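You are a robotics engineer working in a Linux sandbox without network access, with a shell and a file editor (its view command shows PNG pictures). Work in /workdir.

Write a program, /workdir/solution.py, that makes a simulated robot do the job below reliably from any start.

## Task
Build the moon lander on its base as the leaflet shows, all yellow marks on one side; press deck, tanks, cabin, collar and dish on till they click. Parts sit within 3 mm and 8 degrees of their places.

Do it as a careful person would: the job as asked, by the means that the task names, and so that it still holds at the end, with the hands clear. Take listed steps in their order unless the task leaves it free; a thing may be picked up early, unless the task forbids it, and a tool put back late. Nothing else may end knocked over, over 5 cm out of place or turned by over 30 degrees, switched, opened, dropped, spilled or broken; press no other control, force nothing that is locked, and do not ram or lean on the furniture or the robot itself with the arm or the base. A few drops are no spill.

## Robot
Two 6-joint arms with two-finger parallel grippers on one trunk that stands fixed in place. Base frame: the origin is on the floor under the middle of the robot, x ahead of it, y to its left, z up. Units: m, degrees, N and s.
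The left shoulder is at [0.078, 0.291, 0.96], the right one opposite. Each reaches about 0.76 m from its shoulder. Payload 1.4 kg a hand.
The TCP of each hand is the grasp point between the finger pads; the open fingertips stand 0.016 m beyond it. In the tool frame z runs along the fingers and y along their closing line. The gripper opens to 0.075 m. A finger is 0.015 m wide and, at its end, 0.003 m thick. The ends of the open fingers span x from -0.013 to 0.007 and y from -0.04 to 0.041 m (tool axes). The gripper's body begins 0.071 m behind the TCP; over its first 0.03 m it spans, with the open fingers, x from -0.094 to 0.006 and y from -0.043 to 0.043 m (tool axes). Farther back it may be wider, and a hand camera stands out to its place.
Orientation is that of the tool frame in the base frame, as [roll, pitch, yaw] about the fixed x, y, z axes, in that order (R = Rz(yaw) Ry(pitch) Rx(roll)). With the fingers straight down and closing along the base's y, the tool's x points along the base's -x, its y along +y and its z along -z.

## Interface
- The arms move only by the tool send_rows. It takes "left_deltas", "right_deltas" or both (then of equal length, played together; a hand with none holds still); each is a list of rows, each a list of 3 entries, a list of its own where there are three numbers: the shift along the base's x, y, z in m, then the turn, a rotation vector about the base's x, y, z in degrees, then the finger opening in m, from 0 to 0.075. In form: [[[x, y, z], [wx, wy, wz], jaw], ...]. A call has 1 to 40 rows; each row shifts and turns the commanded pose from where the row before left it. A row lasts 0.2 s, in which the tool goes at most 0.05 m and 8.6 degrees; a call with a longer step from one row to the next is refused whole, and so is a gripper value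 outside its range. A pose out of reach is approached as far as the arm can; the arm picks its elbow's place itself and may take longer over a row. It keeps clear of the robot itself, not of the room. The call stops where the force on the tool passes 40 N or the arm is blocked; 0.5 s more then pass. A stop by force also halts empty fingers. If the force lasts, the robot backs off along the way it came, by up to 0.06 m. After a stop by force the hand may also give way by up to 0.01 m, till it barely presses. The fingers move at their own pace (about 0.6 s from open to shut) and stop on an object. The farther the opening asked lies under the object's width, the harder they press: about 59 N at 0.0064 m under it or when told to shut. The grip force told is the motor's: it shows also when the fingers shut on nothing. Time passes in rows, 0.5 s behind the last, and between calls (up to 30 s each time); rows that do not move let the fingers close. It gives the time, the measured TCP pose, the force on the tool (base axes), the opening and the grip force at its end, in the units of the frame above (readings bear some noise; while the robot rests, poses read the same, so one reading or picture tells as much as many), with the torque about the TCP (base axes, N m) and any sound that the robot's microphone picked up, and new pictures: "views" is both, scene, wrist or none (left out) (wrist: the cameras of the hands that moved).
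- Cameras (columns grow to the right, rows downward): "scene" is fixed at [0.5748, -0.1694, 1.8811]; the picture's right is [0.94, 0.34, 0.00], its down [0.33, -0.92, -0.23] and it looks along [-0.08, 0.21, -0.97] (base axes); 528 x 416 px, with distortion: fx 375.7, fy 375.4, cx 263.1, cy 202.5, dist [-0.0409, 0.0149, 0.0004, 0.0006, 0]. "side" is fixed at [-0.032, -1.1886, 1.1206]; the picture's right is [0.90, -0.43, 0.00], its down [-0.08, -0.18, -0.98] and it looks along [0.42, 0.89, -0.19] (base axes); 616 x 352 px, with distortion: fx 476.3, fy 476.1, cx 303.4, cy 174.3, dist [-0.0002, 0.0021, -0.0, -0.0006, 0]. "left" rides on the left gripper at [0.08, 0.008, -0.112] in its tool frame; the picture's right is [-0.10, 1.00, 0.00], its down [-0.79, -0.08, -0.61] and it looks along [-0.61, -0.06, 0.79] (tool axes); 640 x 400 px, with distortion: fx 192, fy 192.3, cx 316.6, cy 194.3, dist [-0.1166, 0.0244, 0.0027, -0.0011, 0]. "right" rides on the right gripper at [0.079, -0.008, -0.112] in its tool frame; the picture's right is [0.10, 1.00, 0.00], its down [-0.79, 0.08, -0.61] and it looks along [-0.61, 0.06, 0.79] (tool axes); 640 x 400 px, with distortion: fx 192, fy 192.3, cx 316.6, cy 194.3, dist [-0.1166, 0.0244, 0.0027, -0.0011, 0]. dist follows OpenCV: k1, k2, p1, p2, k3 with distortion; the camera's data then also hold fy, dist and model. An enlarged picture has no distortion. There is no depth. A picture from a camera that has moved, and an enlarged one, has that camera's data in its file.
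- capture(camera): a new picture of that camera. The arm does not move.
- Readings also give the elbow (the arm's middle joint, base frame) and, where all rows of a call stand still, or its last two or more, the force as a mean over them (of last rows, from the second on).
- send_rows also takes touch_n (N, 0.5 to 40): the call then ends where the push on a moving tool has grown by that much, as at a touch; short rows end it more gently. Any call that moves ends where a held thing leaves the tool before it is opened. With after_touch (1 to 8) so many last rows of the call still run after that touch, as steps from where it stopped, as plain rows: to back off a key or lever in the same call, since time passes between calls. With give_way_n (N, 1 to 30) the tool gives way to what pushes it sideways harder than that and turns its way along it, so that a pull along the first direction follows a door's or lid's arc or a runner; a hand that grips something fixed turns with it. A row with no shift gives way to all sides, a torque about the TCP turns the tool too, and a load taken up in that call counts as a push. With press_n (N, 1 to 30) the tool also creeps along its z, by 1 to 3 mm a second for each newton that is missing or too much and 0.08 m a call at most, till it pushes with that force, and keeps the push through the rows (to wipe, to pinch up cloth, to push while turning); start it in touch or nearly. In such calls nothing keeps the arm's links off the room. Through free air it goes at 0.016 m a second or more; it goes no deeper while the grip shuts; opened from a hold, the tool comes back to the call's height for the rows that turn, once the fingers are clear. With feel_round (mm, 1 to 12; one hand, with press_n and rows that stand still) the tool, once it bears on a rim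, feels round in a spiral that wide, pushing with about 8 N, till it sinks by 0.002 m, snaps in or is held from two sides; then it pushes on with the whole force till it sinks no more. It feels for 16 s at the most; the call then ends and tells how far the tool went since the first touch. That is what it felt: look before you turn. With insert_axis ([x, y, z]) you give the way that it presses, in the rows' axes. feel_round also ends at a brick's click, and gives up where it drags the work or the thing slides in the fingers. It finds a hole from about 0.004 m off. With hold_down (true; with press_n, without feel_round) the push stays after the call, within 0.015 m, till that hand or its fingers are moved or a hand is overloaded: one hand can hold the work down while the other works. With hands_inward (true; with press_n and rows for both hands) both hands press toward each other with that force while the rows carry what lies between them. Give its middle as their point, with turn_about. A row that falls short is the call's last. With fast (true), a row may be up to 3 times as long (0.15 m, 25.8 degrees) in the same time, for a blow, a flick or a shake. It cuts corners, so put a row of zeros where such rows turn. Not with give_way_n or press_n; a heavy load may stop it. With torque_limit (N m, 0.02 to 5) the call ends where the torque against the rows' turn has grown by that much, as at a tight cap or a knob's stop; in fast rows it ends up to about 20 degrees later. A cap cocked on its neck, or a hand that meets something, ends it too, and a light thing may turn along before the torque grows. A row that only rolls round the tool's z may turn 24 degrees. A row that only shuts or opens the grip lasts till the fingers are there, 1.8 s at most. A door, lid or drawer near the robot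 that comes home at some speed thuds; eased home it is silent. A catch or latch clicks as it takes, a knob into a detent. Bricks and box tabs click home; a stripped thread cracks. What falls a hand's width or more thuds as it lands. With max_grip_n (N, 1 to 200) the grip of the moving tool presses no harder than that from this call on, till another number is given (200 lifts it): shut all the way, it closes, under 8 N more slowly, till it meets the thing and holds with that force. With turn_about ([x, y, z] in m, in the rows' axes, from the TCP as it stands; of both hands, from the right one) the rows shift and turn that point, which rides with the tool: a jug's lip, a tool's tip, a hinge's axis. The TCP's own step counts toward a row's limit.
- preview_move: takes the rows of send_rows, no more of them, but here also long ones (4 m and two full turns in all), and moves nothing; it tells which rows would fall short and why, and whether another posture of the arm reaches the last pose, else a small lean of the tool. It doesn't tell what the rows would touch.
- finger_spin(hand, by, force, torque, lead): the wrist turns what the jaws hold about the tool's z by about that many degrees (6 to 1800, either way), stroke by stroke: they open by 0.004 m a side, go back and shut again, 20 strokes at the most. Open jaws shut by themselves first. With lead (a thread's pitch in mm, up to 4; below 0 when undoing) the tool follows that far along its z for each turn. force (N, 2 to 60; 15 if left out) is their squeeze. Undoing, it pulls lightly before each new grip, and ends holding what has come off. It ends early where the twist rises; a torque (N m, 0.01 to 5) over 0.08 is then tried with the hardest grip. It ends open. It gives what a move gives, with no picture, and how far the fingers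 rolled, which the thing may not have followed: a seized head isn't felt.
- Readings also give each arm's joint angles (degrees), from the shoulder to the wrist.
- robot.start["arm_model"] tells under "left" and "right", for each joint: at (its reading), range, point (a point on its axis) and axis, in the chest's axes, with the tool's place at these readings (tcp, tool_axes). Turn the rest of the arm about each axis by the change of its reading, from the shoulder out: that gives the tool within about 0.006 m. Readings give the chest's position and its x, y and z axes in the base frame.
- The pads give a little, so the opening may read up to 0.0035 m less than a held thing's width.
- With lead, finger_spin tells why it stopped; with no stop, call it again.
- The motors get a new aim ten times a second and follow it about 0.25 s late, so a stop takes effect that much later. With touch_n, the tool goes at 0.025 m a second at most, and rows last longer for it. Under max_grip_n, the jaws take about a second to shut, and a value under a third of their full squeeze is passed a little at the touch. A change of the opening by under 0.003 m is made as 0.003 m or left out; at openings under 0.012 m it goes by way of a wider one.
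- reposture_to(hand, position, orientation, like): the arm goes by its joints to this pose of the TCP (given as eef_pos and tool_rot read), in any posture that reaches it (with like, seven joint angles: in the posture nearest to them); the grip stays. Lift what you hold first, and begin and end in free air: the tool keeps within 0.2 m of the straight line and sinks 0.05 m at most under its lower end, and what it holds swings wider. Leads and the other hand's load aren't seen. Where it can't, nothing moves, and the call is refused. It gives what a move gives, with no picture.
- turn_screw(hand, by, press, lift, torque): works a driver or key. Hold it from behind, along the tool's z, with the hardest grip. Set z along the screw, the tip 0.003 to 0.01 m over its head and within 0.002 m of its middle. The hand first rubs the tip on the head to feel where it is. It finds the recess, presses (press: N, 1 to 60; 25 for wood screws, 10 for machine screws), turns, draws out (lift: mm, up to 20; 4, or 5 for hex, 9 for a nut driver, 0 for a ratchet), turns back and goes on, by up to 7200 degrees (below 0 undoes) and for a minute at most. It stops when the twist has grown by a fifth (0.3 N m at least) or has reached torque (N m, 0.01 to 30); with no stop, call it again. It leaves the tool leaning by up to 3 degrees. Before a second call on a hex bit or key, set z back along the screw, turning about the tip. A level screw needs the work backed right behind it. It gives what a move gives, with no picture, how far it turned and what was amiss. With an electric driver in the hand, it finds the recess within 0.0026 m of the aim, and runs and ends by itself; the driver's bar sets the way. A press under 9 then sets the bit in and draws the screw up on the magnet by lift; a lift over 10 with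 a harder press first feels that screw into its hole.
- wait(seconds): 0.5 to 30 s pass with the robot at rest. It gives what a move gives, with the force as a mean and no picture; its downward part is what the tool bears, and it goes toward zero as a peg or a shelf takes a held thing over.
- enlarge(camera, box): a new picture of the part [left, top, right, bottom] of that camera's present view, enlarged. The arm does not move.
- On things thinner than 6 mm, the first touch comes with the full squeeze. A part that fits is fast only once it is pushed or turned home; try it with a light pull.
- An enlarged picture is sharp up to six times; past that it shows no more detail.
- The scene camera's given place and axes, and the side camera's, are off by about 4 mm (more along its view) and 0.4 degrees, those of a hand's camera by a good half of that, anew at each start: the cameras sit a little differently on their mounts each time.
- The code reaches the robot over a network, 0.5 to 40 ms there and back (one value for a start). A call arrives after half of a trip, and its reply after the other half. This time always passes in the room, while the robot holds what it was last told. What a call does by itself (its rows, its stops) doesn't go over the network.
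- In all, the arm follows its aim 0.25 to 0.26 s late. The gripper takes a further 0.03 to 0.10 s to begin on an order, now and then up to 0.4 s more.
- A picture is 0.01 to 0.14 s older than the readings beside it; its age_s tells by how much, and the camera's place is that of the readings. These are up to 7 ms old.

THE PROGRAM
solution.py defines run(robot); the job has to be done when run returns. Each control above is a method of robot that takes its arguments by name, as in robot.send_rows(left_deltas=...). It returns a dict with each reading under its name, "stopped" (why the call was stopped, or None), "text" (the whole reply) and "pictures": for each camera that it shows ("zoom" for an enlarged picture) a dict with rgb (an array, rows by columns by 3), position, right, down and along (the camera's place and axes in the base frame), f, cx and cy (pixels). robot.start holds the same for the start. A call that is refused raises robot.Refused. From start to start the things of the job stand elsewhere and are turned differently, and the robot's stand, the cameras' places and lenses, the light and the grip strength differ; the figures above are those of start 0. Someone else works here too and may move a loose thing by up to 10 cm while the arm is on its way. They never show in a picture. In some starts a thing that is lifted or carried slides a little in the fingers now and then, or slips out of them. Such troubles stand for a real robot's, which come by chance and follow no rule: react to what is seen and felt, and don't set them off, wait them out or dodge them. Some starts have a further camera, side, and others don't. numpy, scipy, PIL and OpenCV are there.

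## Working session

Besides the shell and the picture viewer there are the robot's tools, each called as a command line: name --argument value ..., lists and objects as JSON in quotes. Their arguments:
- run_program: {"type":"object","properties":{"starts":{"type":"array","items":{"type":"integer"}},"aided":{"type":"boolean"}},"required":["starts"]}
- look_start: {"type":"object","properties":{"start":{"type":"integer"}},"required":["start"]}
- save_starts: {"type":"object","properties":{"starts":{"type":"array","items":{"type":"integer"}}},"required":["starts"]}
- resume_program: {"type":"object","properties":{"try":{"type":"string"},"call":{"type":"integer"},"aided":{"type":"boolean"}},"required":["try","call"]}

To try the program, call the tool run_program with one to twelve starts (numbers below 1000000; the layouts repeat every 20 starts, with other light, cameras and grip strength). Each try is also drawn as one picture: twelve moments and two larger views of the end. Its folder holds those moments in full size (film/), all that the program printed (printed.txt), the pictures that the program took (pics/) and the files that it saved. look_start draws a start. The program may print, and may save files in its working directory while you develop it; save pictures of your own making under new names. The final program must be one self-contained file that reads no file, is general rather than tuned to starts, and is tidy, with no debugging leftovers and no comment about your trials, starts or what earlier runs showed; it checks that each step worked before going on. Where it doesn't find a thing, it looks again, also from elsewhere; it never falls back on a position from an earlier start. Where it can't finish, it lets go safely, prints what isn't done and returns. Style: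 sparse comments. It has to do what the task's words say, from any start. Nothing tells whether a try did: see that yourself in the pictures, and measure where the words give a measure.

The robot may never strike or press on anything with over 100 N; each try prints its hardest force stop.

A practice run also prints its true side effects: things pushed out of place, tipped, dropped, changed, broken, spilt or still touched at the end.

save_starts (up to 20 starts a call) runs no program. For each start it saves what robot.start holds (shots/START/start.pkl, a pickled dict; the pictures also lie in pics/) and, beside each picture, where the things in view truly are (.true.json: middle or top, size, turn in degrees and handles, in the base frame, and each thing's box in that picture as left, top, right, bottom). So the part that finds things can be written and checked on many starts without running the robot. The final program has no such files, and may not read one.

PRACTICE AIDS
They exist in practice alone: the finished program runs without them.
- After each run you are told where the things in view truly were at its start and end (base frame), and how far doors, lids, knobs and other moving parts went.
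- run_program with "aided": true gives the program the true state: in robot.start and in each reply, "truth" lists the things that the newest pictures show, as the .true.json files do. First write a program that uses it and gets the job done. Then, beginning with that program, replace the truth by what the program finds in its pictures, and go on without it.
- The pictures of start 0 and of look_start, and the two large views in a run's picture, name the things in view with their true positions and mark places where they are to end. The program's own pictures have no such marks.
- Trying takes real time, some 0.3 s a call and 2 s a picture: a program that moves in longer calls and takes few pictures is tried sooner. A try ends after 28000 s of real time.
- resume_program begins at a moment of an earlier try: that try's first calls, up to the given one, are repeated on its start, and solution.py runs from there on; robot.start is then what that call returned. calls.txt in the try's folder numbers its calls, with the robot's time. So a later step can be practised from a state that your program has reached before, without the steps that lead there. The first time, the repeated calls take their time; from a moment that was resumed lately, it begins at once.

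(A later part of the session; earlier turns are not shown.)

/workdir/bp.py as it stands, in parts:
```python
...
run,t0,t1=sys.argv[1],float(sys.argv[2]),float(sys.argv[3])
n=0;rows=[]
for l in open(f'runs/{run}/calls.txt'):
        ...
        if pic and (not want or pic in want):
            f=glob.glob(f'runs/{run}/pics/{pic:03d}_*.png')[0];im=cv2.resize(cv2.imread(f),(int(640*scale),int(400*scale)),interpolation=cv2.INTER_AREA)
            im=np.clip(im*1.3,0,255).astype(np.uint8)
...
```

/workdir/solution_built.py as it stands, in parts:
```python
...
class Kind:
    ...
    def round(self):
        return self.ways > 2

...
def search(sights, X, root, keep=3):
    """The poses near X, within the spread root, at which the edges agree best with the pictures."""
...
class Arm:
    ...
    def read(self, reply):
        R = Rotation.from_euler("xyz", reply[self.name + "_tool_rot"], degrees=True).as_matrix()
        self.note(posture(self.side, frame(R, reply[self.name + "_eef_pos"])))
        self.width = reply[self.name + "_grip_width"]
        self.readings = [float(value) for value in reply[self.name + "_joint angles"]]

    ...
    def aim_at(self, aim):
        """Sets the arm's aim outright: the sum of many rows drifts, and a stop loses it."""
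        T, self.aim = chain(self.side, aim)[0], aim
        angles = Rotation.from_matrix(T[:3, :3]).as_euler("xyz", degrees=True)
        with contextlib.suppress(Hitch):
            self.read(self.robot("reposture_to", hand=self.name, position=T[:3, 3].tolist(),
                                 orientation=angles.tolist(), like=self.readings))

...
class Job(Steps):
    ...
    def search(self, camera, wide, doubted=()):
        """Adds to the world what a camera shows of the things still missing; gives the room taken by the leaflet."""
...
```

View /workdir/v/a.png

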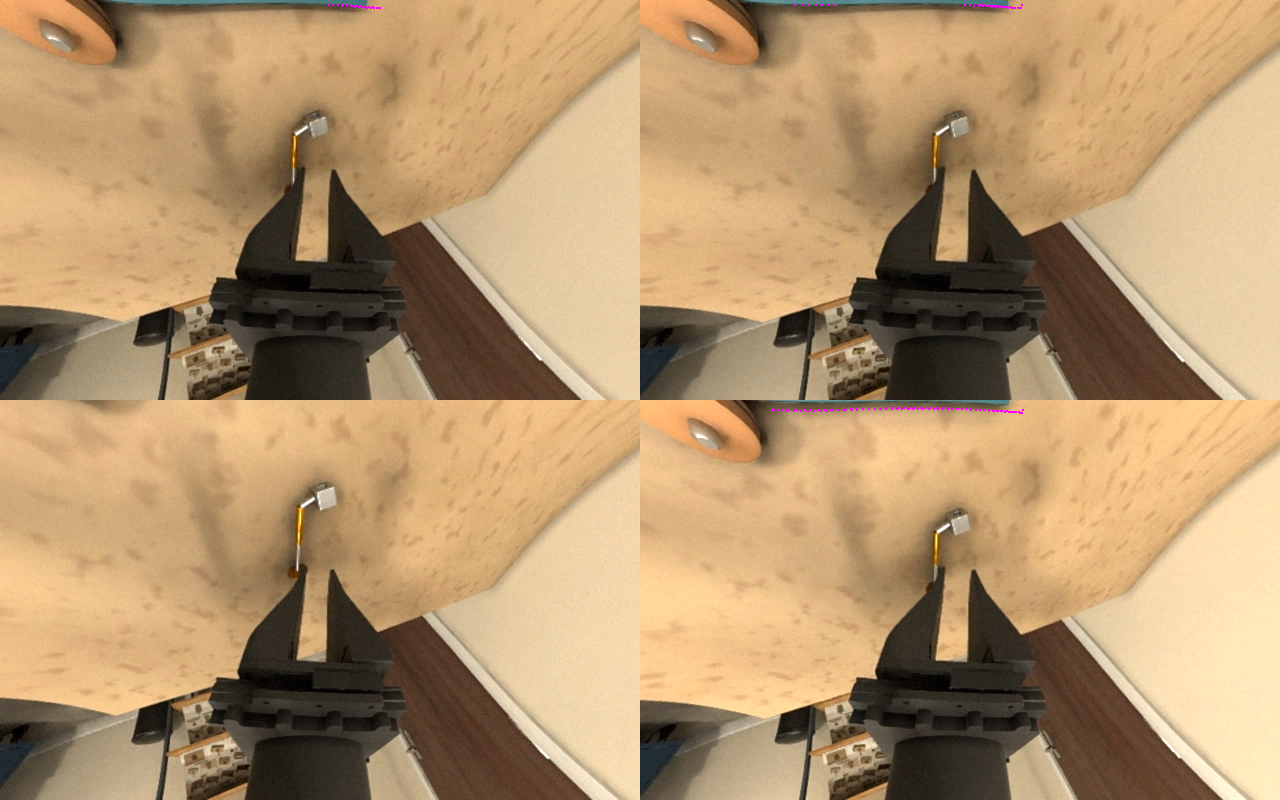

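```bash
cd /workdir && python - <<'E'
s=open('bp.py').read()
s=s.replace("n=0;rows=[]","n=0;rows=[];F=sorted([f for f in glob.glob(f'runs/{run}/pics/*.png') if '/000_' not in f],key=lambda f:int(f.split('/')[-1].split('_')[0]))")
s=s.replace("f=glob.glob(f'runs/{run}/pics/{pic:03d}_*.png')[0];","f=F[pic-1];")
open('bp.py','w').write(s)
E
ls runs/045_start146/pics/*.png | wc -l;  python bp.py 045_start146 1380 1530 4 0.75 489 502 503 504 505 506 507 508 509 510 511 514 515 516 541 542 543 544 547 548
```

```text
1204
```

View /workdir/v/a.png

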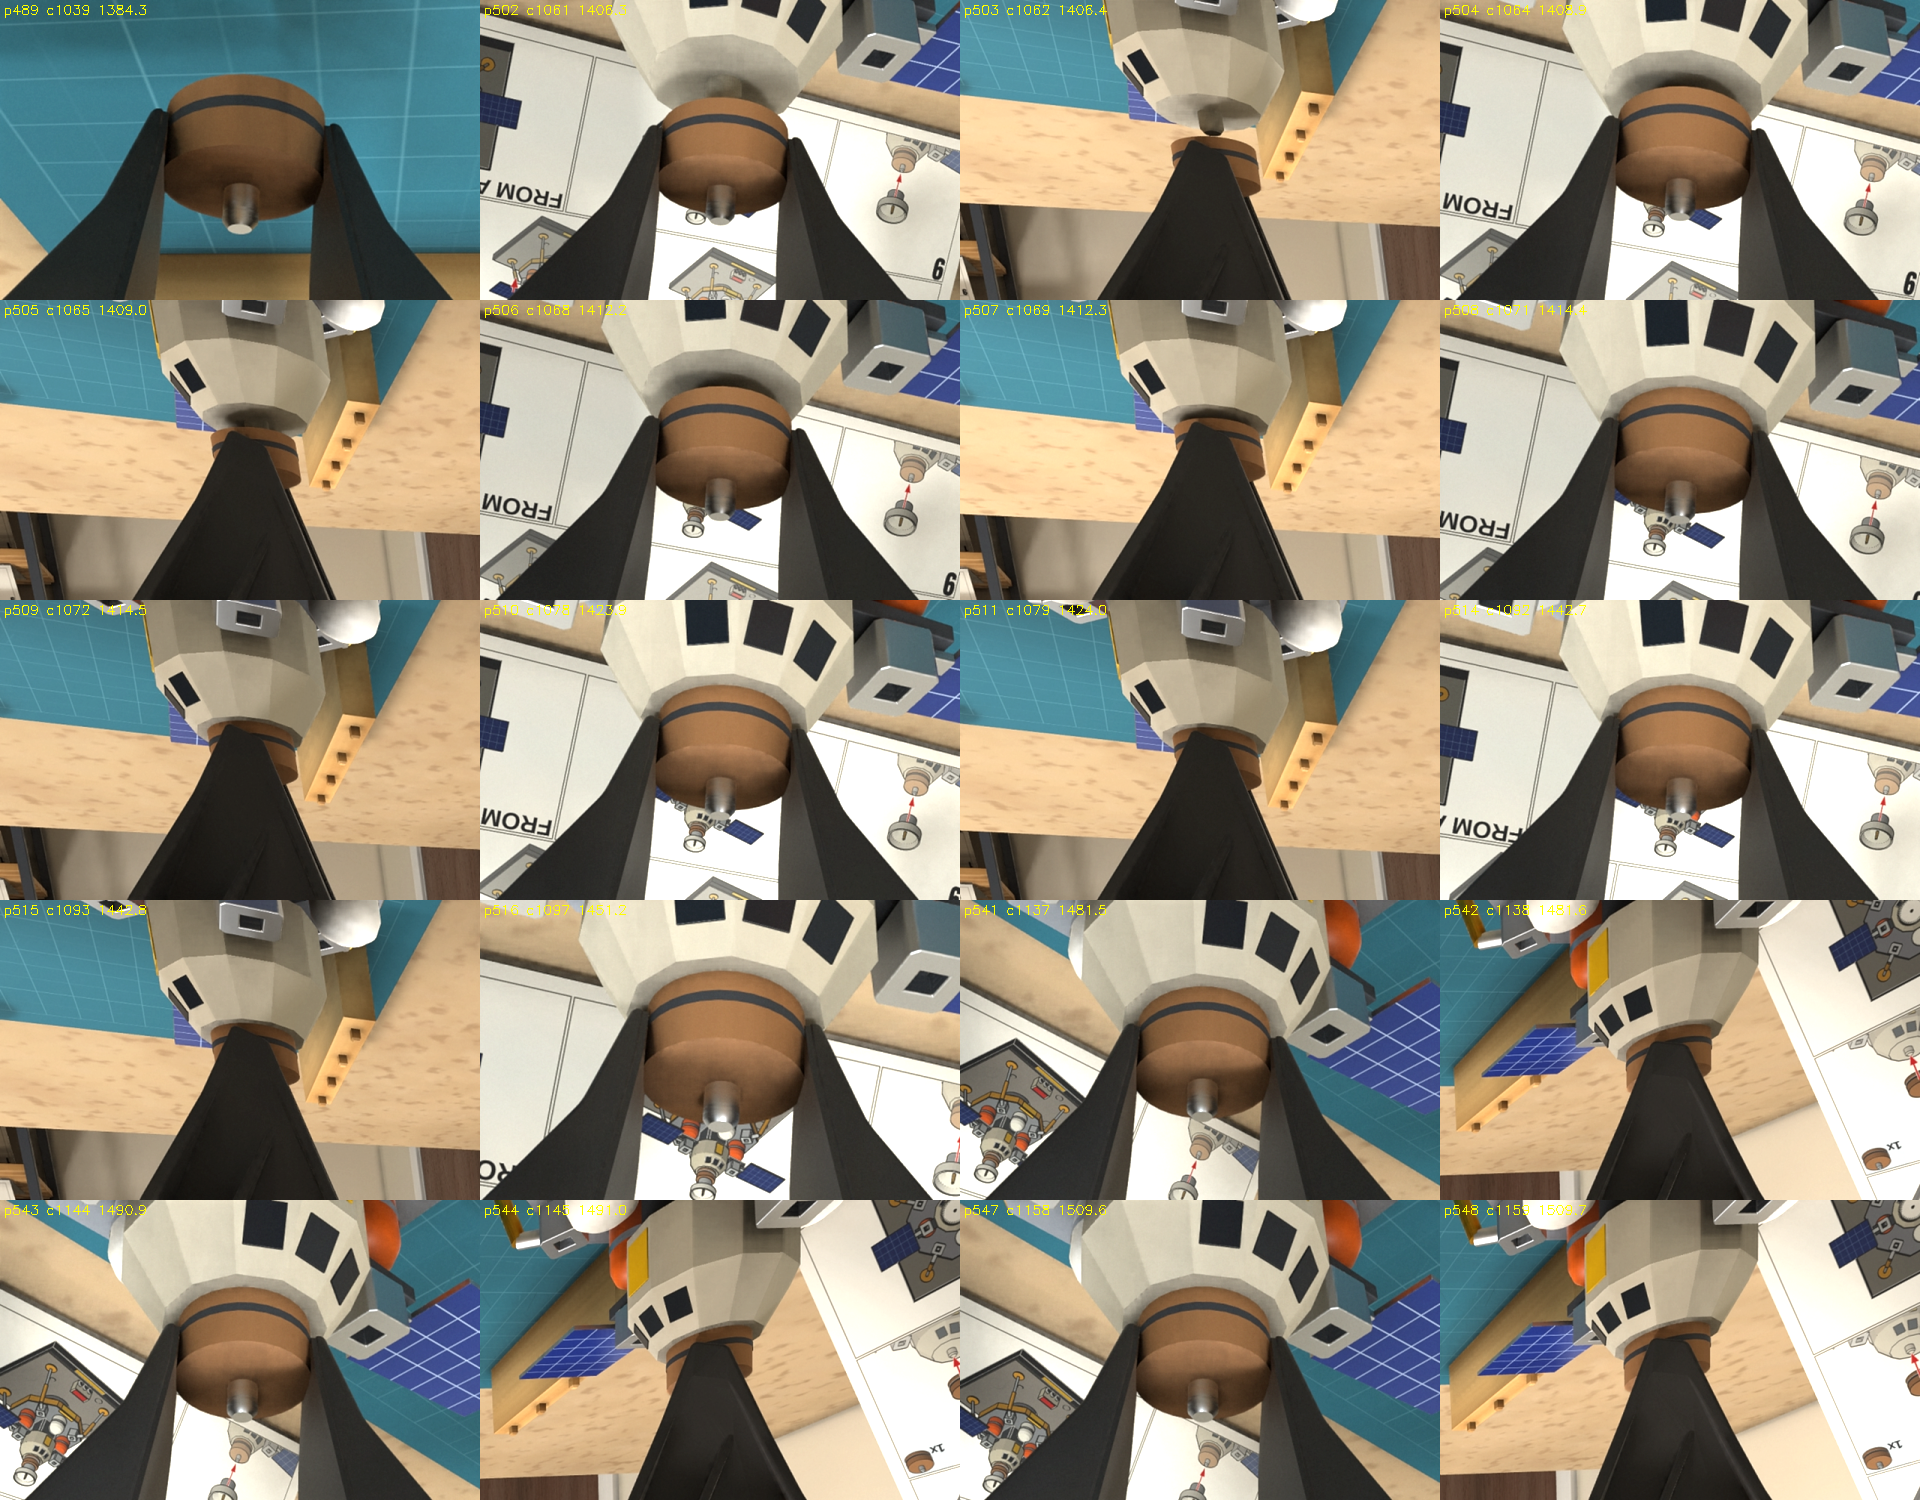

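```bash
cd /workdir && sed -n '/^class Controls/,/^def /p' src/e_arm.py | head -40; python - <<'E'
import glob,re,numpy as np
from collections import defaultdict
D=defaultdict(list);where=defaultdict(int)
for f in sorted(glob.glob('runs/04[34]_*/out.txt')+glob.glob('runs/038_*/out.txt')+glob.glob('runs/02[67]_*/out.txt')+glob.glob('runs/019_*/out.txt')):
    part=None;last=None;pend=None
    L=open(f).read().split('\n')
    for i,l in enumerate(L):
        m=re.search(r'== ([a-z ]+) fit',l)
        if m: part=m[1];last=None
        m=re.search(r'STUDY \[\s*(\S+)\s+(\S+)\s+([^\s\]]+)',l)
        if m:
            z=float(m[3])
            if pend is not None: D[part].append((pend[0],z,pend[1]));pend=None
            last=z
        if 'heard: snap' in l:
            nxt=L[i+1].split()[1:3];pend=(last,' '.join(nxt));where[l.split()[2]+' '+' '.join(nxt)]+=1
for k,v in D.items():
    a=np.array([x[:2] for x in v]);print(k,len(v),'before',np.percentile(a[:,0],[0,5,25,50,95]).round(2),'after',np.percentile(a[:,1],[0,5,50,95,100]).round(2))
print(dict(where))
E
```

```text
class Controls:
    """Calls the robot's controls and counts the clicks that it hears."""

    def __init__(self, robot):
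        self.robot, self.start, self.clicks = robot, robot.start, 0
        self.calls = 0  #DEV

    def __call__(self, control, **arguments):
        self.calls += 1  #DEV
        try:
            reply = getattr(self.robot, control)(**arguments)
        except self.robot.Refused as refusal:
            log("NOTE refused", control, refusal)  #DEV
            raise Hitch(f"{control} was refused: {refusal}") from None
        self.clicks += bool(re.search(r"heard:.*(snap|click)", reply["text"]))
        log_reply(control, reply)  #DEV
        return reply


def shoulder(side):
deck 41 before [ 0.78  1.15  7.4   9.16 12.59] after [-0.95 -0.67 -0.06  0.27  0.31]
orange tank 80 before [0.77 1.1  1.26 1.54 4.79] after [-0.93 -0.22  0.06  0.24  0.32]
white tank 80 before [-1.79  0.71  1.26  1.61  5.25] after [-2.06 -0.36  0.04  0.26  0.41]
cabin 40 before [1.37 1.72 2.01 2.3  5.34] after [0.21 0.23 0.48 0.81 0.89]
collar 39 before [1.06 1.11 1.29 1.41 7.1 ] after [-0.06 -0.04  0.05  0.29  0.33]
dish 39 before [2.09 2.11 2.3  2.65 8.  ] after [0.94 0.95 1.01 1.19 1.2 ]
{'send_rows pushed 19': 184, 'send_rows pushed 13': 114, 'send_rows pushed 6': 14, 'send_rows pushed 25': 3, 'send_rows fit#99 base+mat+base+rack': 1, 'send_rows fit#96 base+mat+base+rack': 1, 'send_rows fit#554 collar+cabin': 1, 'send_rows fit#149 base+mat+base+rack': 1}
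```

```bash
cd /workdir && python bp.py 045_start143 440 770 | sed 's/send_rows/s/;s/reposture_to/R/' | awk '{ if (NF>7) print $1,$2,$3,$4"-"$NF; else print $0}' | tr '\n' ';' | sed 's/  */ /g'; sed -n '/^KINDS/,/^STEPS/p' src/c_parts.py
```

```text
;319 442.3 s ;320 448.7 s ;321 449.4 R p170 p171 ;324 451.8 s ;325 453.7 s p172 ;327 455.4 s ;328 456.5 s ;329 458.3 s p173 ;331 459.6 s ;332 461.4 s p174 ;334 468.0 s ;335 468.8 R p175 ;337 474.4 s ;338 475.2 R p176 ;340 477.4 s ;341 479.0 s ;342 480.5 s p177 ;344 482.6 s ;345 484.1 s ;346 485.7 s p178 ;348 487.3 s ;349 488.9 s ;350 490.4 s ;351 496.2 s ;352 498.1 s ;353 499.2 s ;354 500.8 s ;355 502.6 s ;356 503.3 R ;357 504.4 s ;358 506.2 s ;359 507.9 s ;360 508.7 R p179 p180 ;363 512.6 s ;364 513.8 R ;365 515.0 s ;366 516.7 s ;367 518.5 s p181 p182 ;370 522.0 s ;371 523.2 R ;372 524.4 s ;373 526.1 s ;374 528.1 s p183 ;376 532.3 s ;377 533.1 R ;378 535.2 s ;379 542.2 s ;380 542.9 R ;381 547.1 s ;382 547.8 R ;383 549.6 s ;384 551.5 s ;385 552.7 s ;386 554.4 s ;387 555.5 s ;388 557.3 s ;389 558.4 s ;390 562.6 s p184-p199;407 586.3 s ;408 587.1 R p200 p201 ;411 589.6 s ;412 591.6 s p202 ;414 593.2 s ;415 594.8 s ;416 595.9 s ;417 597.7 s p203 ;419 603.4 s ;420 604.2 R p204 ;422 609.7 s ;423 610.4 R p205 ;425 612.7 s p206 ;427 614.9 s ;428 616.7 s p207 ;430 618.3 s ;431 619.5 s ;432 621.4 s ;433 622.5 s ;434 624.2 s ;435 628.5 s p208 ;437 632.8 s ;438 633.6 R p209 ;440 639.6 s ;441 640.3 R p210 p211 p212 ;445 643.0 s p213 p214 ;448 644.9 s p215 p216 ;451 647.0 s p217 p218 ;454 650.0 s p219 p220 ;457 652.5 s ;458 653.6 s p221 p222 ;461 655.9 s ;462 656.6 s p223 p224 ;465 658.9 s ;466 660.1 s ;467 661.8 s p225 p226 ;470 666.8 s ;471 675.1 s ;472 682.6 s ;473 683.4 R p227 p228 ;476 685.7 s ;477 687.6 s p229 ;479 689.3 s ;480 690.9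 s ;481 692.0 s ;482 693.8 s p230 ;484 697.8 s ;485 698.5 R p231 p232 ;488 701.1 s ;489 703.1 s ;490 705.0 s ;491 706.2 s ;492 707.9 s ;493 715.3 s ;494 716.0 R p233 p234 ;497 718.4 s ;498 720.4 s p235 ;500 722.0 s ;501 723.2 s ;502 724.9 s p236 ;504 733.1 s ;505 733.9 R p237 p238 ;508 736.2 s ;509 738.2 s ;510 740.1 s ;511 741.2 s ;512 743.0 s ;513 751.8 s ;514 758.8 s ;515 759.5 R p239 p240 ;518 762.0 s ;519 763.8 s p241 ;521 765.4 s ;522 766.6 s ;523 768.3 s p242;KINDS = {kind.name: kind for kind in (
    Kind("rover", rover_shape(), 2, "base", [frame(turn(EZ, 90), (-0.077, 0, 0.016))], 5.4 * MM, False,
         grips_from_above(34, (90,), (4, 7)) + grips_from_above(16, (0,), (10.5,), cost=0.7),
         [((0, 0, 10), EX, 34), ((0, 0, 13.5), EY, 16), ((0, 0, 9), EZ, 18)]),
    Kind("bell", bell_shape(), 24, "base", [seat(24)], 49.7 * MM, False, grips_from_above(30.2, (0,), (24,)),
         [((0, 0, 29), EY, 30.2)]),
    Kind("deck", deck_shape(), 1, "base", [seat(58.3)], 15.4 * MM, True,
         grips_from_above(33.8, (0, 90, 180, 270), (22,))
         + grips_from_above(43.6, (45, 135, 225, 315), (22,), LEANS[5:], 2.0), across((0, 0, 32), 33.8, count=2)),
    Kind("leg", leg_shape(), 1, "deck", [seat(12.1, 52, a) for a in (45, 135, 225, 315)], 9.6 * MM, False,
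         leg_grips(), leg_pinches(), [turn(EX, 91.5), np.eye(3)]),
    tank_kind("white", 0),
    tank_kind("orange", 90),
    Kind("cabin", cabin_shape(), 1, "deck", [seat(41.75)], 9.25 * MM, True,
         grips_from_above(54.2, [a for a in range(0, 360, 30) if a % 180], (8, 14), LEANS[2:]),
         across((0, 0, 20), 54.2, count=12)),
    Kind("wing", wing_shape(), 1, "cabin", [seat(4.76, 41.05, a) for a in (90, 270)], 11.2 * MM, False,
         wing_grips(), [((0, 0, 7), EY, 17.8), ((0, 0, 7), EZ, 13.75)]),
    Kind("collar", collar_shape(), 24, "cabin", [seat(40)], 6.85 * MM, True,
         grips_from_above(28.2, (0,), (2.5,), LEANS + STEEP), [((0, 0, 7), EY, 28.2)]),
    Kind("dish", dish_shape(), 24, "collar", [seat(13.15)], 8.05 * MM, True,
         grips_from_above(38, (0,), (11,), LEANS + STEEP),
         [((0, 0, 19), EY, 38), ((0, 0, 6), EY, 20)], [np.eye(3), turn(EY, 61)]))}
FIXTURES = Kind("base", BASE, 1, "", [], 0, False, [], []), Kind("rack", RACK, 2, "", [], 0, False, [], [])
STEPS = (("rover", "bell"), ("deck",), ("leg",), ("white tank", "orange tank"), ("cabin",), ("wing",), ("collar",),
```

```bash
cd /workdir && python bp.py 045_start143 768 900 | sed 's/send_rows/s/;s/reposture_to/R/' | awk '{ if (NF>7) print $1,$2,$3,$4"-"$NF; else print $0}' | tr '\n' ';' | sed 's/  */ /g'; python bp.py 045_start143 440 900 4 0.7 173 174 175 176 177 178 179 180 181 182 183 200 201 227 228 229 230 231 232 233 234 235 236 237 238 239 240 241
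```

```text
;523 768.3 s p242 ;525 776.0 s ;526 776.7 R p243 ;528 783.1 s ;529 783.8 R p244 p245 p246 ;533 786.3 s p247 p248 ;536 788.2 s p249 p250 ;539 790.0 s p251 p252 ;542 791.9 s p253 p254 ;545 793.8 s p255 p256 ;548 795.7 s p257 p258 ;551 797.5 s p259 p260 ;554 799.4 s p261 p262 ;557 801.3 s p263 p264 ;560 804.1 s p265 p266 ;563 806.4 s p267 p268 ;566 808.6 s p269 p270 ;569 810.9 s ;570 811.7 s p271 p272 ;573 813.9 s ;574 815.0 s ;575 816.8 s p273 p274 ;578 822.3 s ;579 827.8 s ;580 828.6 R p275-p290;597 843.7 s ;598 848.8 s ;599 849.6 R p291-p309;619 865.7 s ;620 869.9 s ;621 870.6 R p310-p321;634 886.8 s ;635 891.3 s ;636 892.0 R p322-p331;
```

View /workdir/v/a.png

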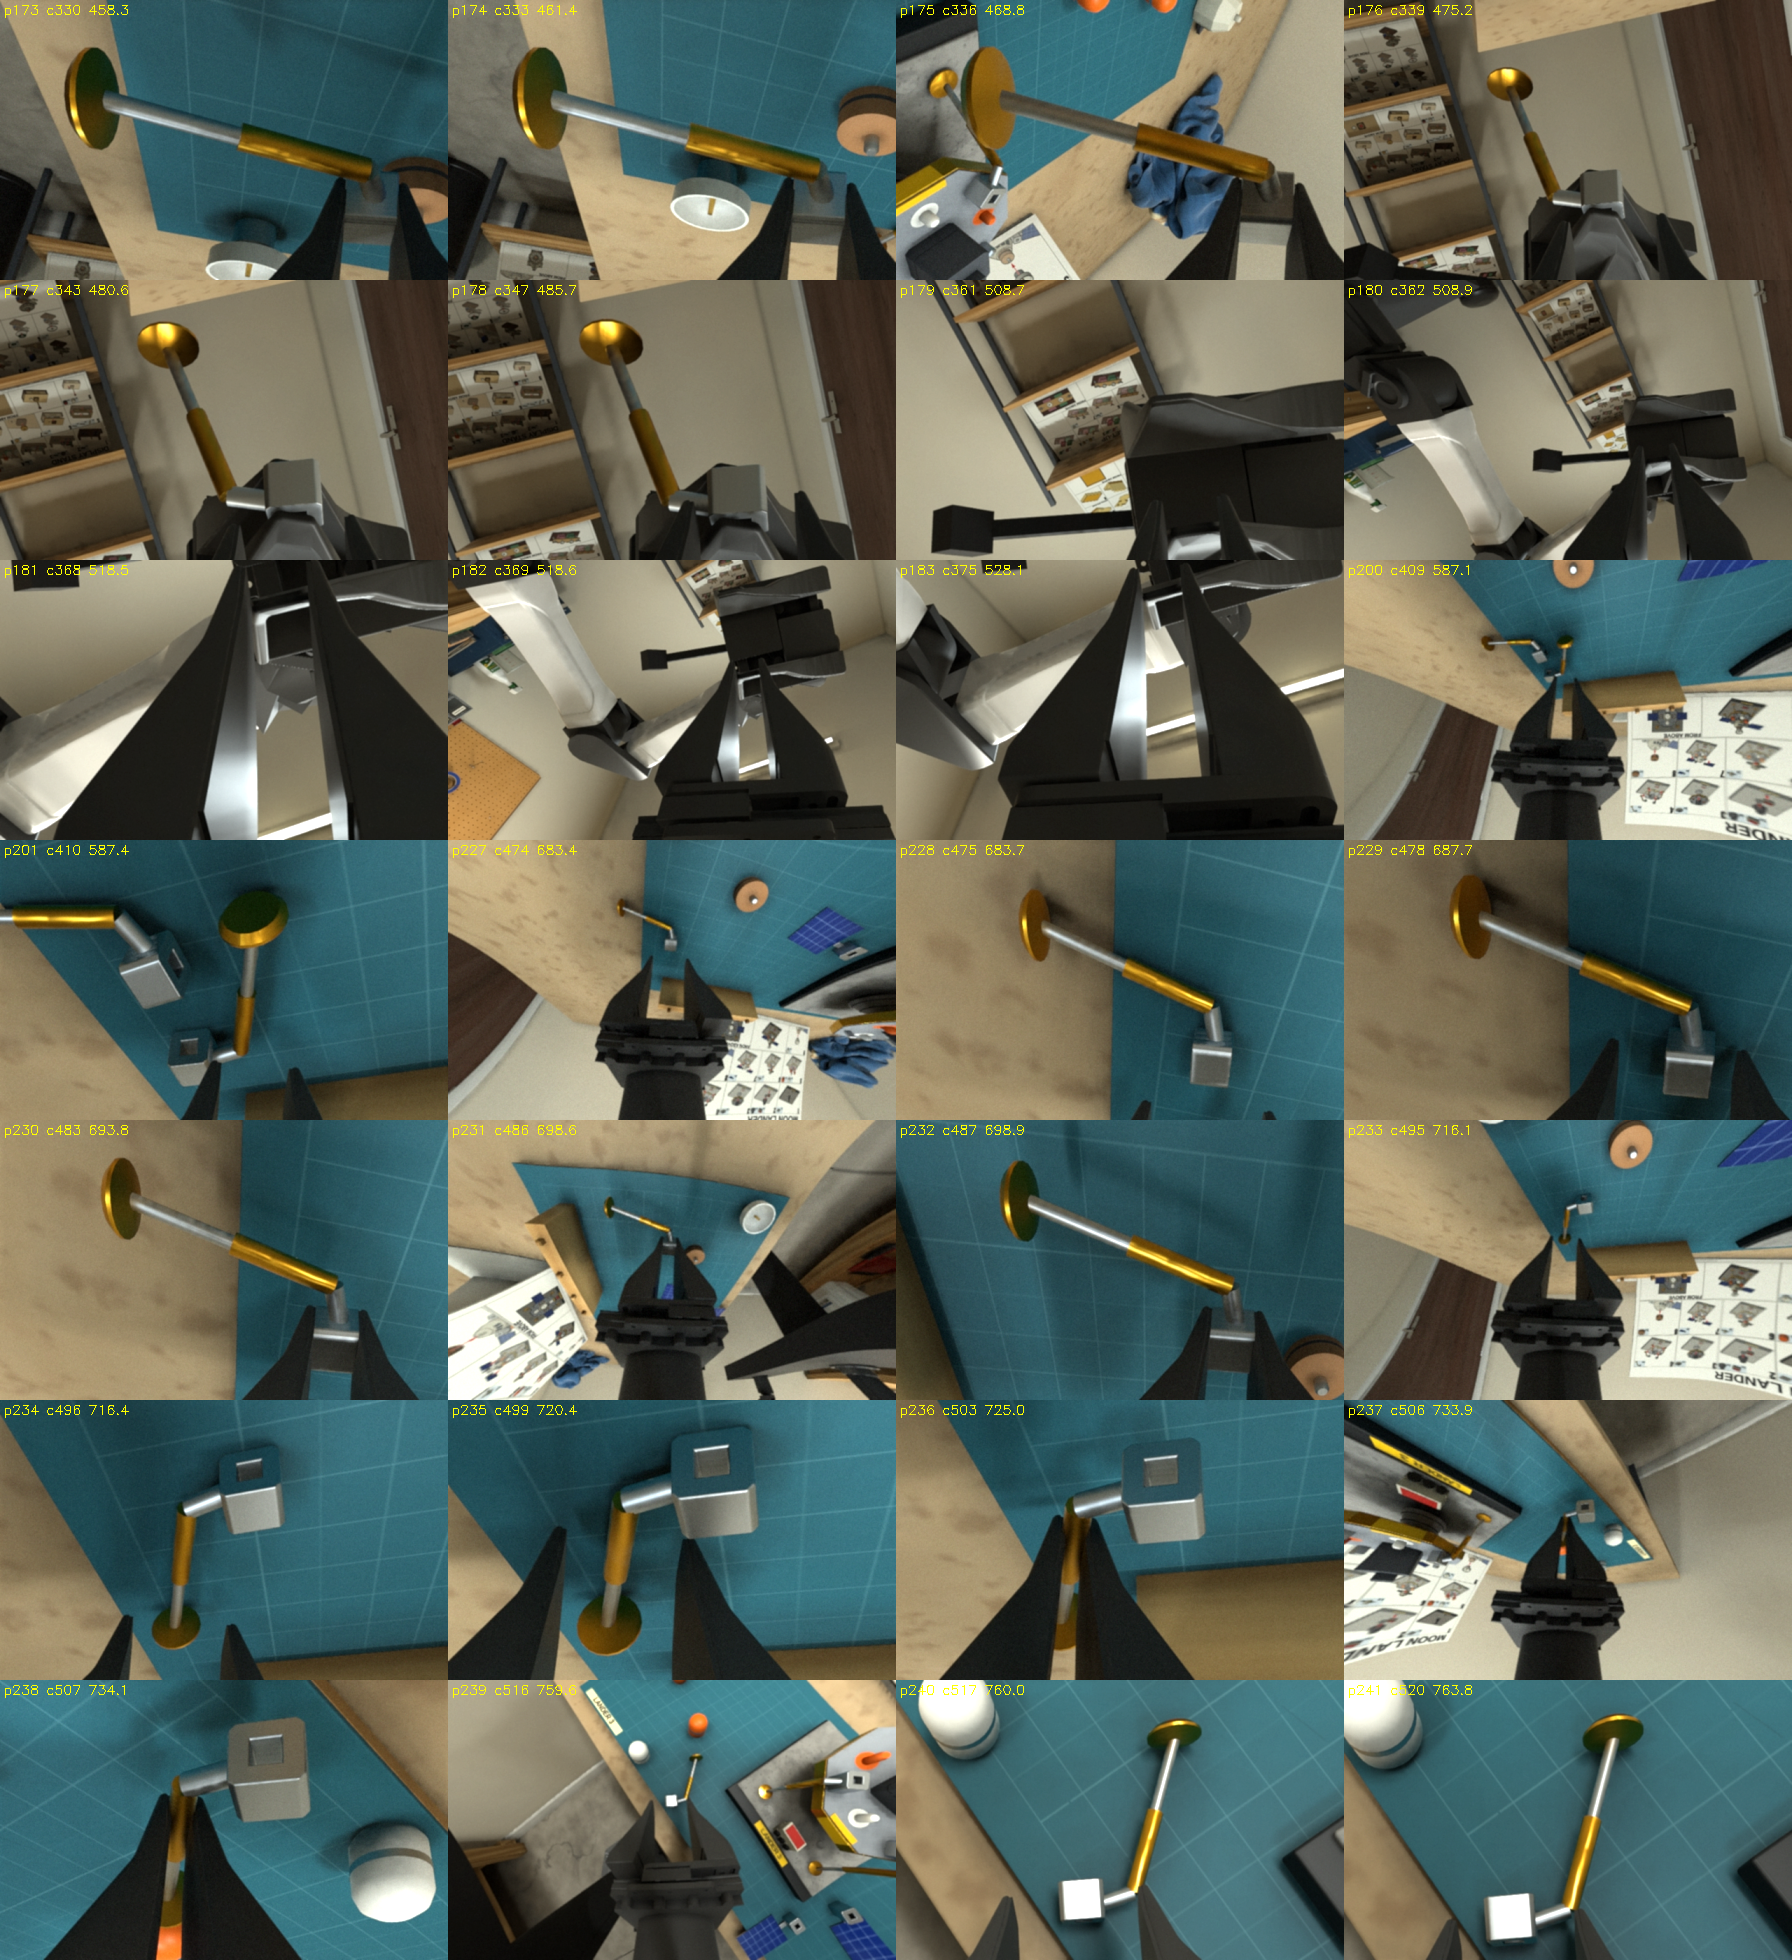

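```bash
cd /workdir && sed -n '/^class Arm/,$p' src/e_arm.py; grep -n "^PARK\|^LOW\|^HIGH\|^PACE" src/e_arm.py; ls runs/045_start143/film
```

```text
class Arm:
    """One arm with its camera. It learns from pictures how its true pose differs from its readings."""

    def __init__(self, robot, name):
        self.robot, self.name, self.side = robot, name, 1 if name == "right" else -1
        self.q, self.play, self.slack = None, np.zeros(6), np.array([0.08, 0, 0, 0, 0.03, 0])
        self.way = self.way_seen = np.zeros(6)
        self.read(robot.start)
        self.aim, self.jaw = self.q, WIDEST
        self.lens = View(robot.start["pictures"][name])
        self.mount = self.given_mount = inv(chain(self.side, self.q)[0]) @ self.lens.given
        # Joint zeros, sag, shift of the shoulder and turn of the tool.
        self.errors, self.trim = np.zeros(18), np.eye(4)
        self.doubt = np.diag(np.r_[[1, 1.5, 1.5, 2.5, 2, 2], [0, 1, 1, 1, 0.7, 0], [0.01] * 3, [0.005] * 3] ** 2)
        self.seen_at, self.moved = self.q, 1
        self.drag = np.outer([-1, 1], [0.42, 1.4, 1.0, 0.9, 0.6, 0.5])
        self.part = self.grip = None

    def read(self, reply):
        R = Rotation.from_euler("xyz", reply[self.name + "_tool_rot"], degrees=True).as_matrix()
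        self.note(posture(self.side, frame(R, reply[self.name + "_eef_pos"])))
        self.width = reply[self.name + "_grip_width"]
        self.force = np.array(reply[self.name + "_contact_force"])  #DEV
        self.readings = [float(value) for value in reply[self.name + "_joint angles"]]

    def note(self, q):
        """Takes in new joint angles; a link trails its motor by the play of the gear."""
        if np.isfinite(q).all():
            if self.q is not None:
                self.play = (self.play + q - self.q).clip(-self.slack, self.slack)
            self.q = q

    def bent(self, q):
        return self.errors[:6] + self.errors[6:12] * weights(q)

    def pose_at(self, q):
        T = chain(self.side, q + self.bent(q))[0]
        return self.trim @ shifted(T, self.errors[12:15]) @ frame(rot(self.errors[15:]))

    def joints_for(self, T):
        q = posture(self.side, shifted(inv(self.trim) @ T @ frame(rot(-self.errors[15:])), -self.errors[12:15]))
        return q - self.bent(q - self.errors[:6])

    def nearest(self, T):
        """The posture for a pose; at the end of its reach the tool leans a little to get there."""
        q, low, high = self.joints_for(T), LOW + [2, 2, 6, 2, 2, 2], HIGH - 2
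        if ((low < q) & (q < high)).all():
            return q
        found = least_squares(lambda q: between(self.pose_at(q), T) / np.diag(spread(1, 1.5)),
                              np.where(np.isfinite(q), q, self.q).clip(low, high), bounds=(low, high))
        if norm(found.fun) > 8:
            raise Hitch(f"the {self.name} arm cannot reach")
        return found.x

    @property
    def links(self):
        return self.q - self.play

    @property
    def pose(self):
        return self.pose_at(self.links)

    @property
    def load(self):
        """The pose of the part in the hand."""
        return self.pose @ inv(self.grip.T)

    def shapes(self):
        return hand_shapes(self.pose, self.width)

    def camera_change(self):
        """How the camera's pose changes with the errors."""
        T = self.pose
        camera = apply(T, self.mount[:3, 3])
        J = leverage(self.side, self.links + self.bent(self.q), camera - self.errors[12:15])
        tool = np.c_[np.cross(T[:3, :3].T, camera - T[:3, 3]), T[:3, :3].T].T
        return np.c_[J, J * weights(self.q), np.eye(6, 3), tool]

    def camera_spread(self):
        """How far off the camera may be; the errors drift as the posture changes."""
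        self.moved, self.seen_at = min(abs(self.q - self.seen_at).max() / 30, 1), self.q
        self.doubt = self.doubt + self.moved * np.diag(np.r_[[0.2] * 6, [0] * 6, [0.0006] * 3, [0.001] * 3] ** 2)
        change = self.camera_change()
        return np.linalg.cholesky(change @ self.doubt @ change.T + SLOP ** 2)

    def learn_play(self, camera):
        """The play of the first joint shows in a small move back."""
        if self.way[0] * self.way_seen[0] < 0 and self.moved < 0.12:
            sway = self.camera_change()[:3, 0]
            excess = self.way[0] * between(self.pose @ self.mount, camera)[:3] @ sway / (sway @ sway)
            self.slack[0] = np.clip(self.slack[0] - 0.35 * excess, 0, 0.3)
            self.play[0] = self.way[0] * self.slack[0]
            log("  play", round(excess, 2), round(self.slack[0], 2))  #DEV
        self.way_seen = self.way

    def learn(self, camera, cov):
        """Takes in where the camera truly is. What the errors do not explain is kept as a trim."""
        self.learn_play(camera)
        self.trim, start, change = np.eye(4), self.errors, self.camera_change()
        gain = self.doubt @ change.T @ np.linalg.inv(change @ self.doubt @ change.T + cov + SLOP ** 2)
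        for _ in range(2):
            self.errors = start + gain @ (between(self.pose @ self.mount, camera) + change @ (self.errors - start))
        self.doubt = self.doubt - gain @ change @ self.doubt
        self.trim = camera @ inv(self.pose @ self.mount)

    def picture(self, points=None, margin=0.01):
        """The whole view of the hand's camera, or a close view of some points."""
        self.lens.T = self.pose @ self.mount
        view = take_picture(self.robot, self.name, self.lens, points, margin)
        self.note(posture(self.side, view.given @ inv(self.given_mount)))
        view.T = self.pose @ self.mount
        view.riders = [(shape, inv(view.T) @ T, grow * MM) for (shape, T), grow in zip(self.shapes(), (0.8, 0.8, 4))]
        return view

    def aim_at(self, aim):
        """Sets the arm's aim outright: the sum of many rows drifts, and a stop loses it."""
        T, self.aim = chain(self.side, aim)[0], aim
        angles = Rotation.from_matrix(T[:3, :3]).as_euler("xyz", degrees=True)
        with contextlib.suppress(Hitch):
            self.read(self.robot("reposture_to", hand=self.name, position=T[:3, 3].tolist(),
                                 orientation=angles.tolist(), like=self.readings))

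    def send(self, aims, jaw=None):
        """Plays one row for each aim, or more where a step is too long."""
        self.jaw = self.jaw if jaw is None else float(np.clip(jaw, 0, WIDEST))
        path = [self.aim]
        for aim in np.clip(aims, LOW - [0, 0, 4, 0, 0, 0] + 0.5, HIGH - 0.5):
            for count in itertools.count(1):
                part = np.linspace(path[-1], aim, count + 1)
                T = chain(self.side, part)[0]
                step = between(T[:-1], T[1:])
                if norm(step[:, :3]).max() < 0.042 and np.degrees(norm(step[:, 3:]).max()) < 8.2:
                    path += list(part[1:])
                    break
        T = chain(self.side, np.array(path))[0]
        rows = [[step[:3].tolist(), np.degrees(step[3:]).tolist(), self.jaw] for step in between(T[:-1], T[1:])]
        for first in range(0, len(rows), 40):
            reply = self.robot("send_rows", **{self.name + "_deltas": rows[first:first + 40]})
            self.aim = path[min(first + 40, len(rows))]
            self.read(reply)
            if reply["stopped"] or "out of reach" in reply["text"]:
                self.aim_at(self.q)
                raise Stop(f"the {self.name} arm was stopped")

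    def rest(self):
        """The aim at which no joint is drawn either way."""
        return self.q + self.drag.mean(0)

    def follow(self, path, jaw=None, hold=3):
        """Moves the links through postures, leading each motor by its friction and play, and lets up at the end."""
        path = np.vstack([self.links, path])
        steps, way, ways = np.diff(path, axis=0), np.zeros(6), []
        for step in steps:
            way = np.where(abs(step) > 0.03, np.sign(step), way)
            ways.append(way)
        ways = np.array(ways)
        motors = path[1:] + np.where(ways, ways * self.slack, self.play)
        aims = motors + self.drag.mean(0) + ways * np.ptp(self.drag, axis=0) / 2
        before = self.q
        self.send([*aims, *[aims[-1]] * hold, motors[-1] + self.drag.mean(0)], jaw)
        if abs(self.q - motors[-1]).max() > 12:
            self.aim_at(self.q)
            raise Stop(f"the {self.name} arm was held back")
        travel = np.where(abs(steps).sum(0) > 1.5, 1, (self.q - before) * way)
        self.play = np.where(travel > 2 * self.slack, way * self.slack, self.play)
        self.way = np.where(travel > 0.15, way, np.where(travel > 0.04, self.way * (way == self.way), self.way))
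        for j in np.flatnonzero(way * hold):
            lag, k = aims[-1, j] - self.q[j], int(way[j] > 0)
            if travel[j] < 0.08:
                self.drag[k, j] += way[j] * (0.08 if j == 0 else 0.2)
            elif abs(lag - self.drag[k, j]) < 1.5 and (j < 3 or travel[j] == 1):
                self.drag[k, j] += (0.6 if j == 0 else 0.35) * (lag - self.drag[k, j])
        log_follow(self, before, way, aims[-1], motors[-1], len(aims), hold)  #DEV

    def straight(self, goal, step=0.01):
        """Postures along a straight line from the tool's pose to a goal."""
        T = self.pose
        twist = between(T, goal)
        count = int(max(norm(twist[:3]) / step, np.degrees(norm(twist[3:])) / 5)) + 1
        return np.array([self.nearest(nudged(T, twist * share)) for share in np.linspace(0, 1, count + 1)[1:]])

    def trimmed(self, goal, point, slack=0.9):
        """A posture that takes a point of the tool to where it lies at the goal. The wrist sticks and slips,
        so where it is nearly right it stays, and the big joints make up for it."""
        q = self.nearest(goal)
        q[3:] = np.where(abs(q - self.links) < slack, self.links, q)[3:]
        for _ in range(2):
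            at = apply(self.pose_at(q), point)
            q[:3] += np.linalg.solve(leverage(self.side, q, at)[:3, :3], apply(goal, point) - at)
        return q

    def settle(self, goal, within, tries=6):
        """Corrects the hand till its pads are near their goal, less strictly each time; gives the miss that is left."""
        for attempt in range(tries + 1):
            miss = between(self.pose @ frame(p=PAD), goal @ frame(p=PAD))
            log("  settle", np.round(miss[:3] / MM, 1), np.round(np.degrees(miss[3:]), 1))  #DEV
            near = norm(miss[:3]) < within + 0.0003 * attempt and np.degrees(norm(miss[3:])) < 2 + 0.2 * attempt
            if near or attempt == tries:
                return norm(miss[:3])
            q = self.trimmed(goal, PAD)
            self.follow([np.where(abs(q - self.links) < 0.07, self.links, q)])

    def set_jaw(self, opening):
        self.send([self.aim] * 2, opening)
5:LOW, HIGH = np.array([-148, -88, 20, -88, 2, -118.0]), np.array([173, 118, 175, 88, 178, 118.0])
8:PARK = np.array([-55, -25, 115, 75, 90, 0.0])
9:PACE = np.array([4.5, 2.8, 4, 7, 7, 8])
00_0s.png
01_75s.png
02_166s.png
03_269s.png
04_423s.png
05_776s.png
06_916s.png
07_1176s.png
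08_1407s.png
09_1625s.png
10_1943s.png
11_1950s.png
```

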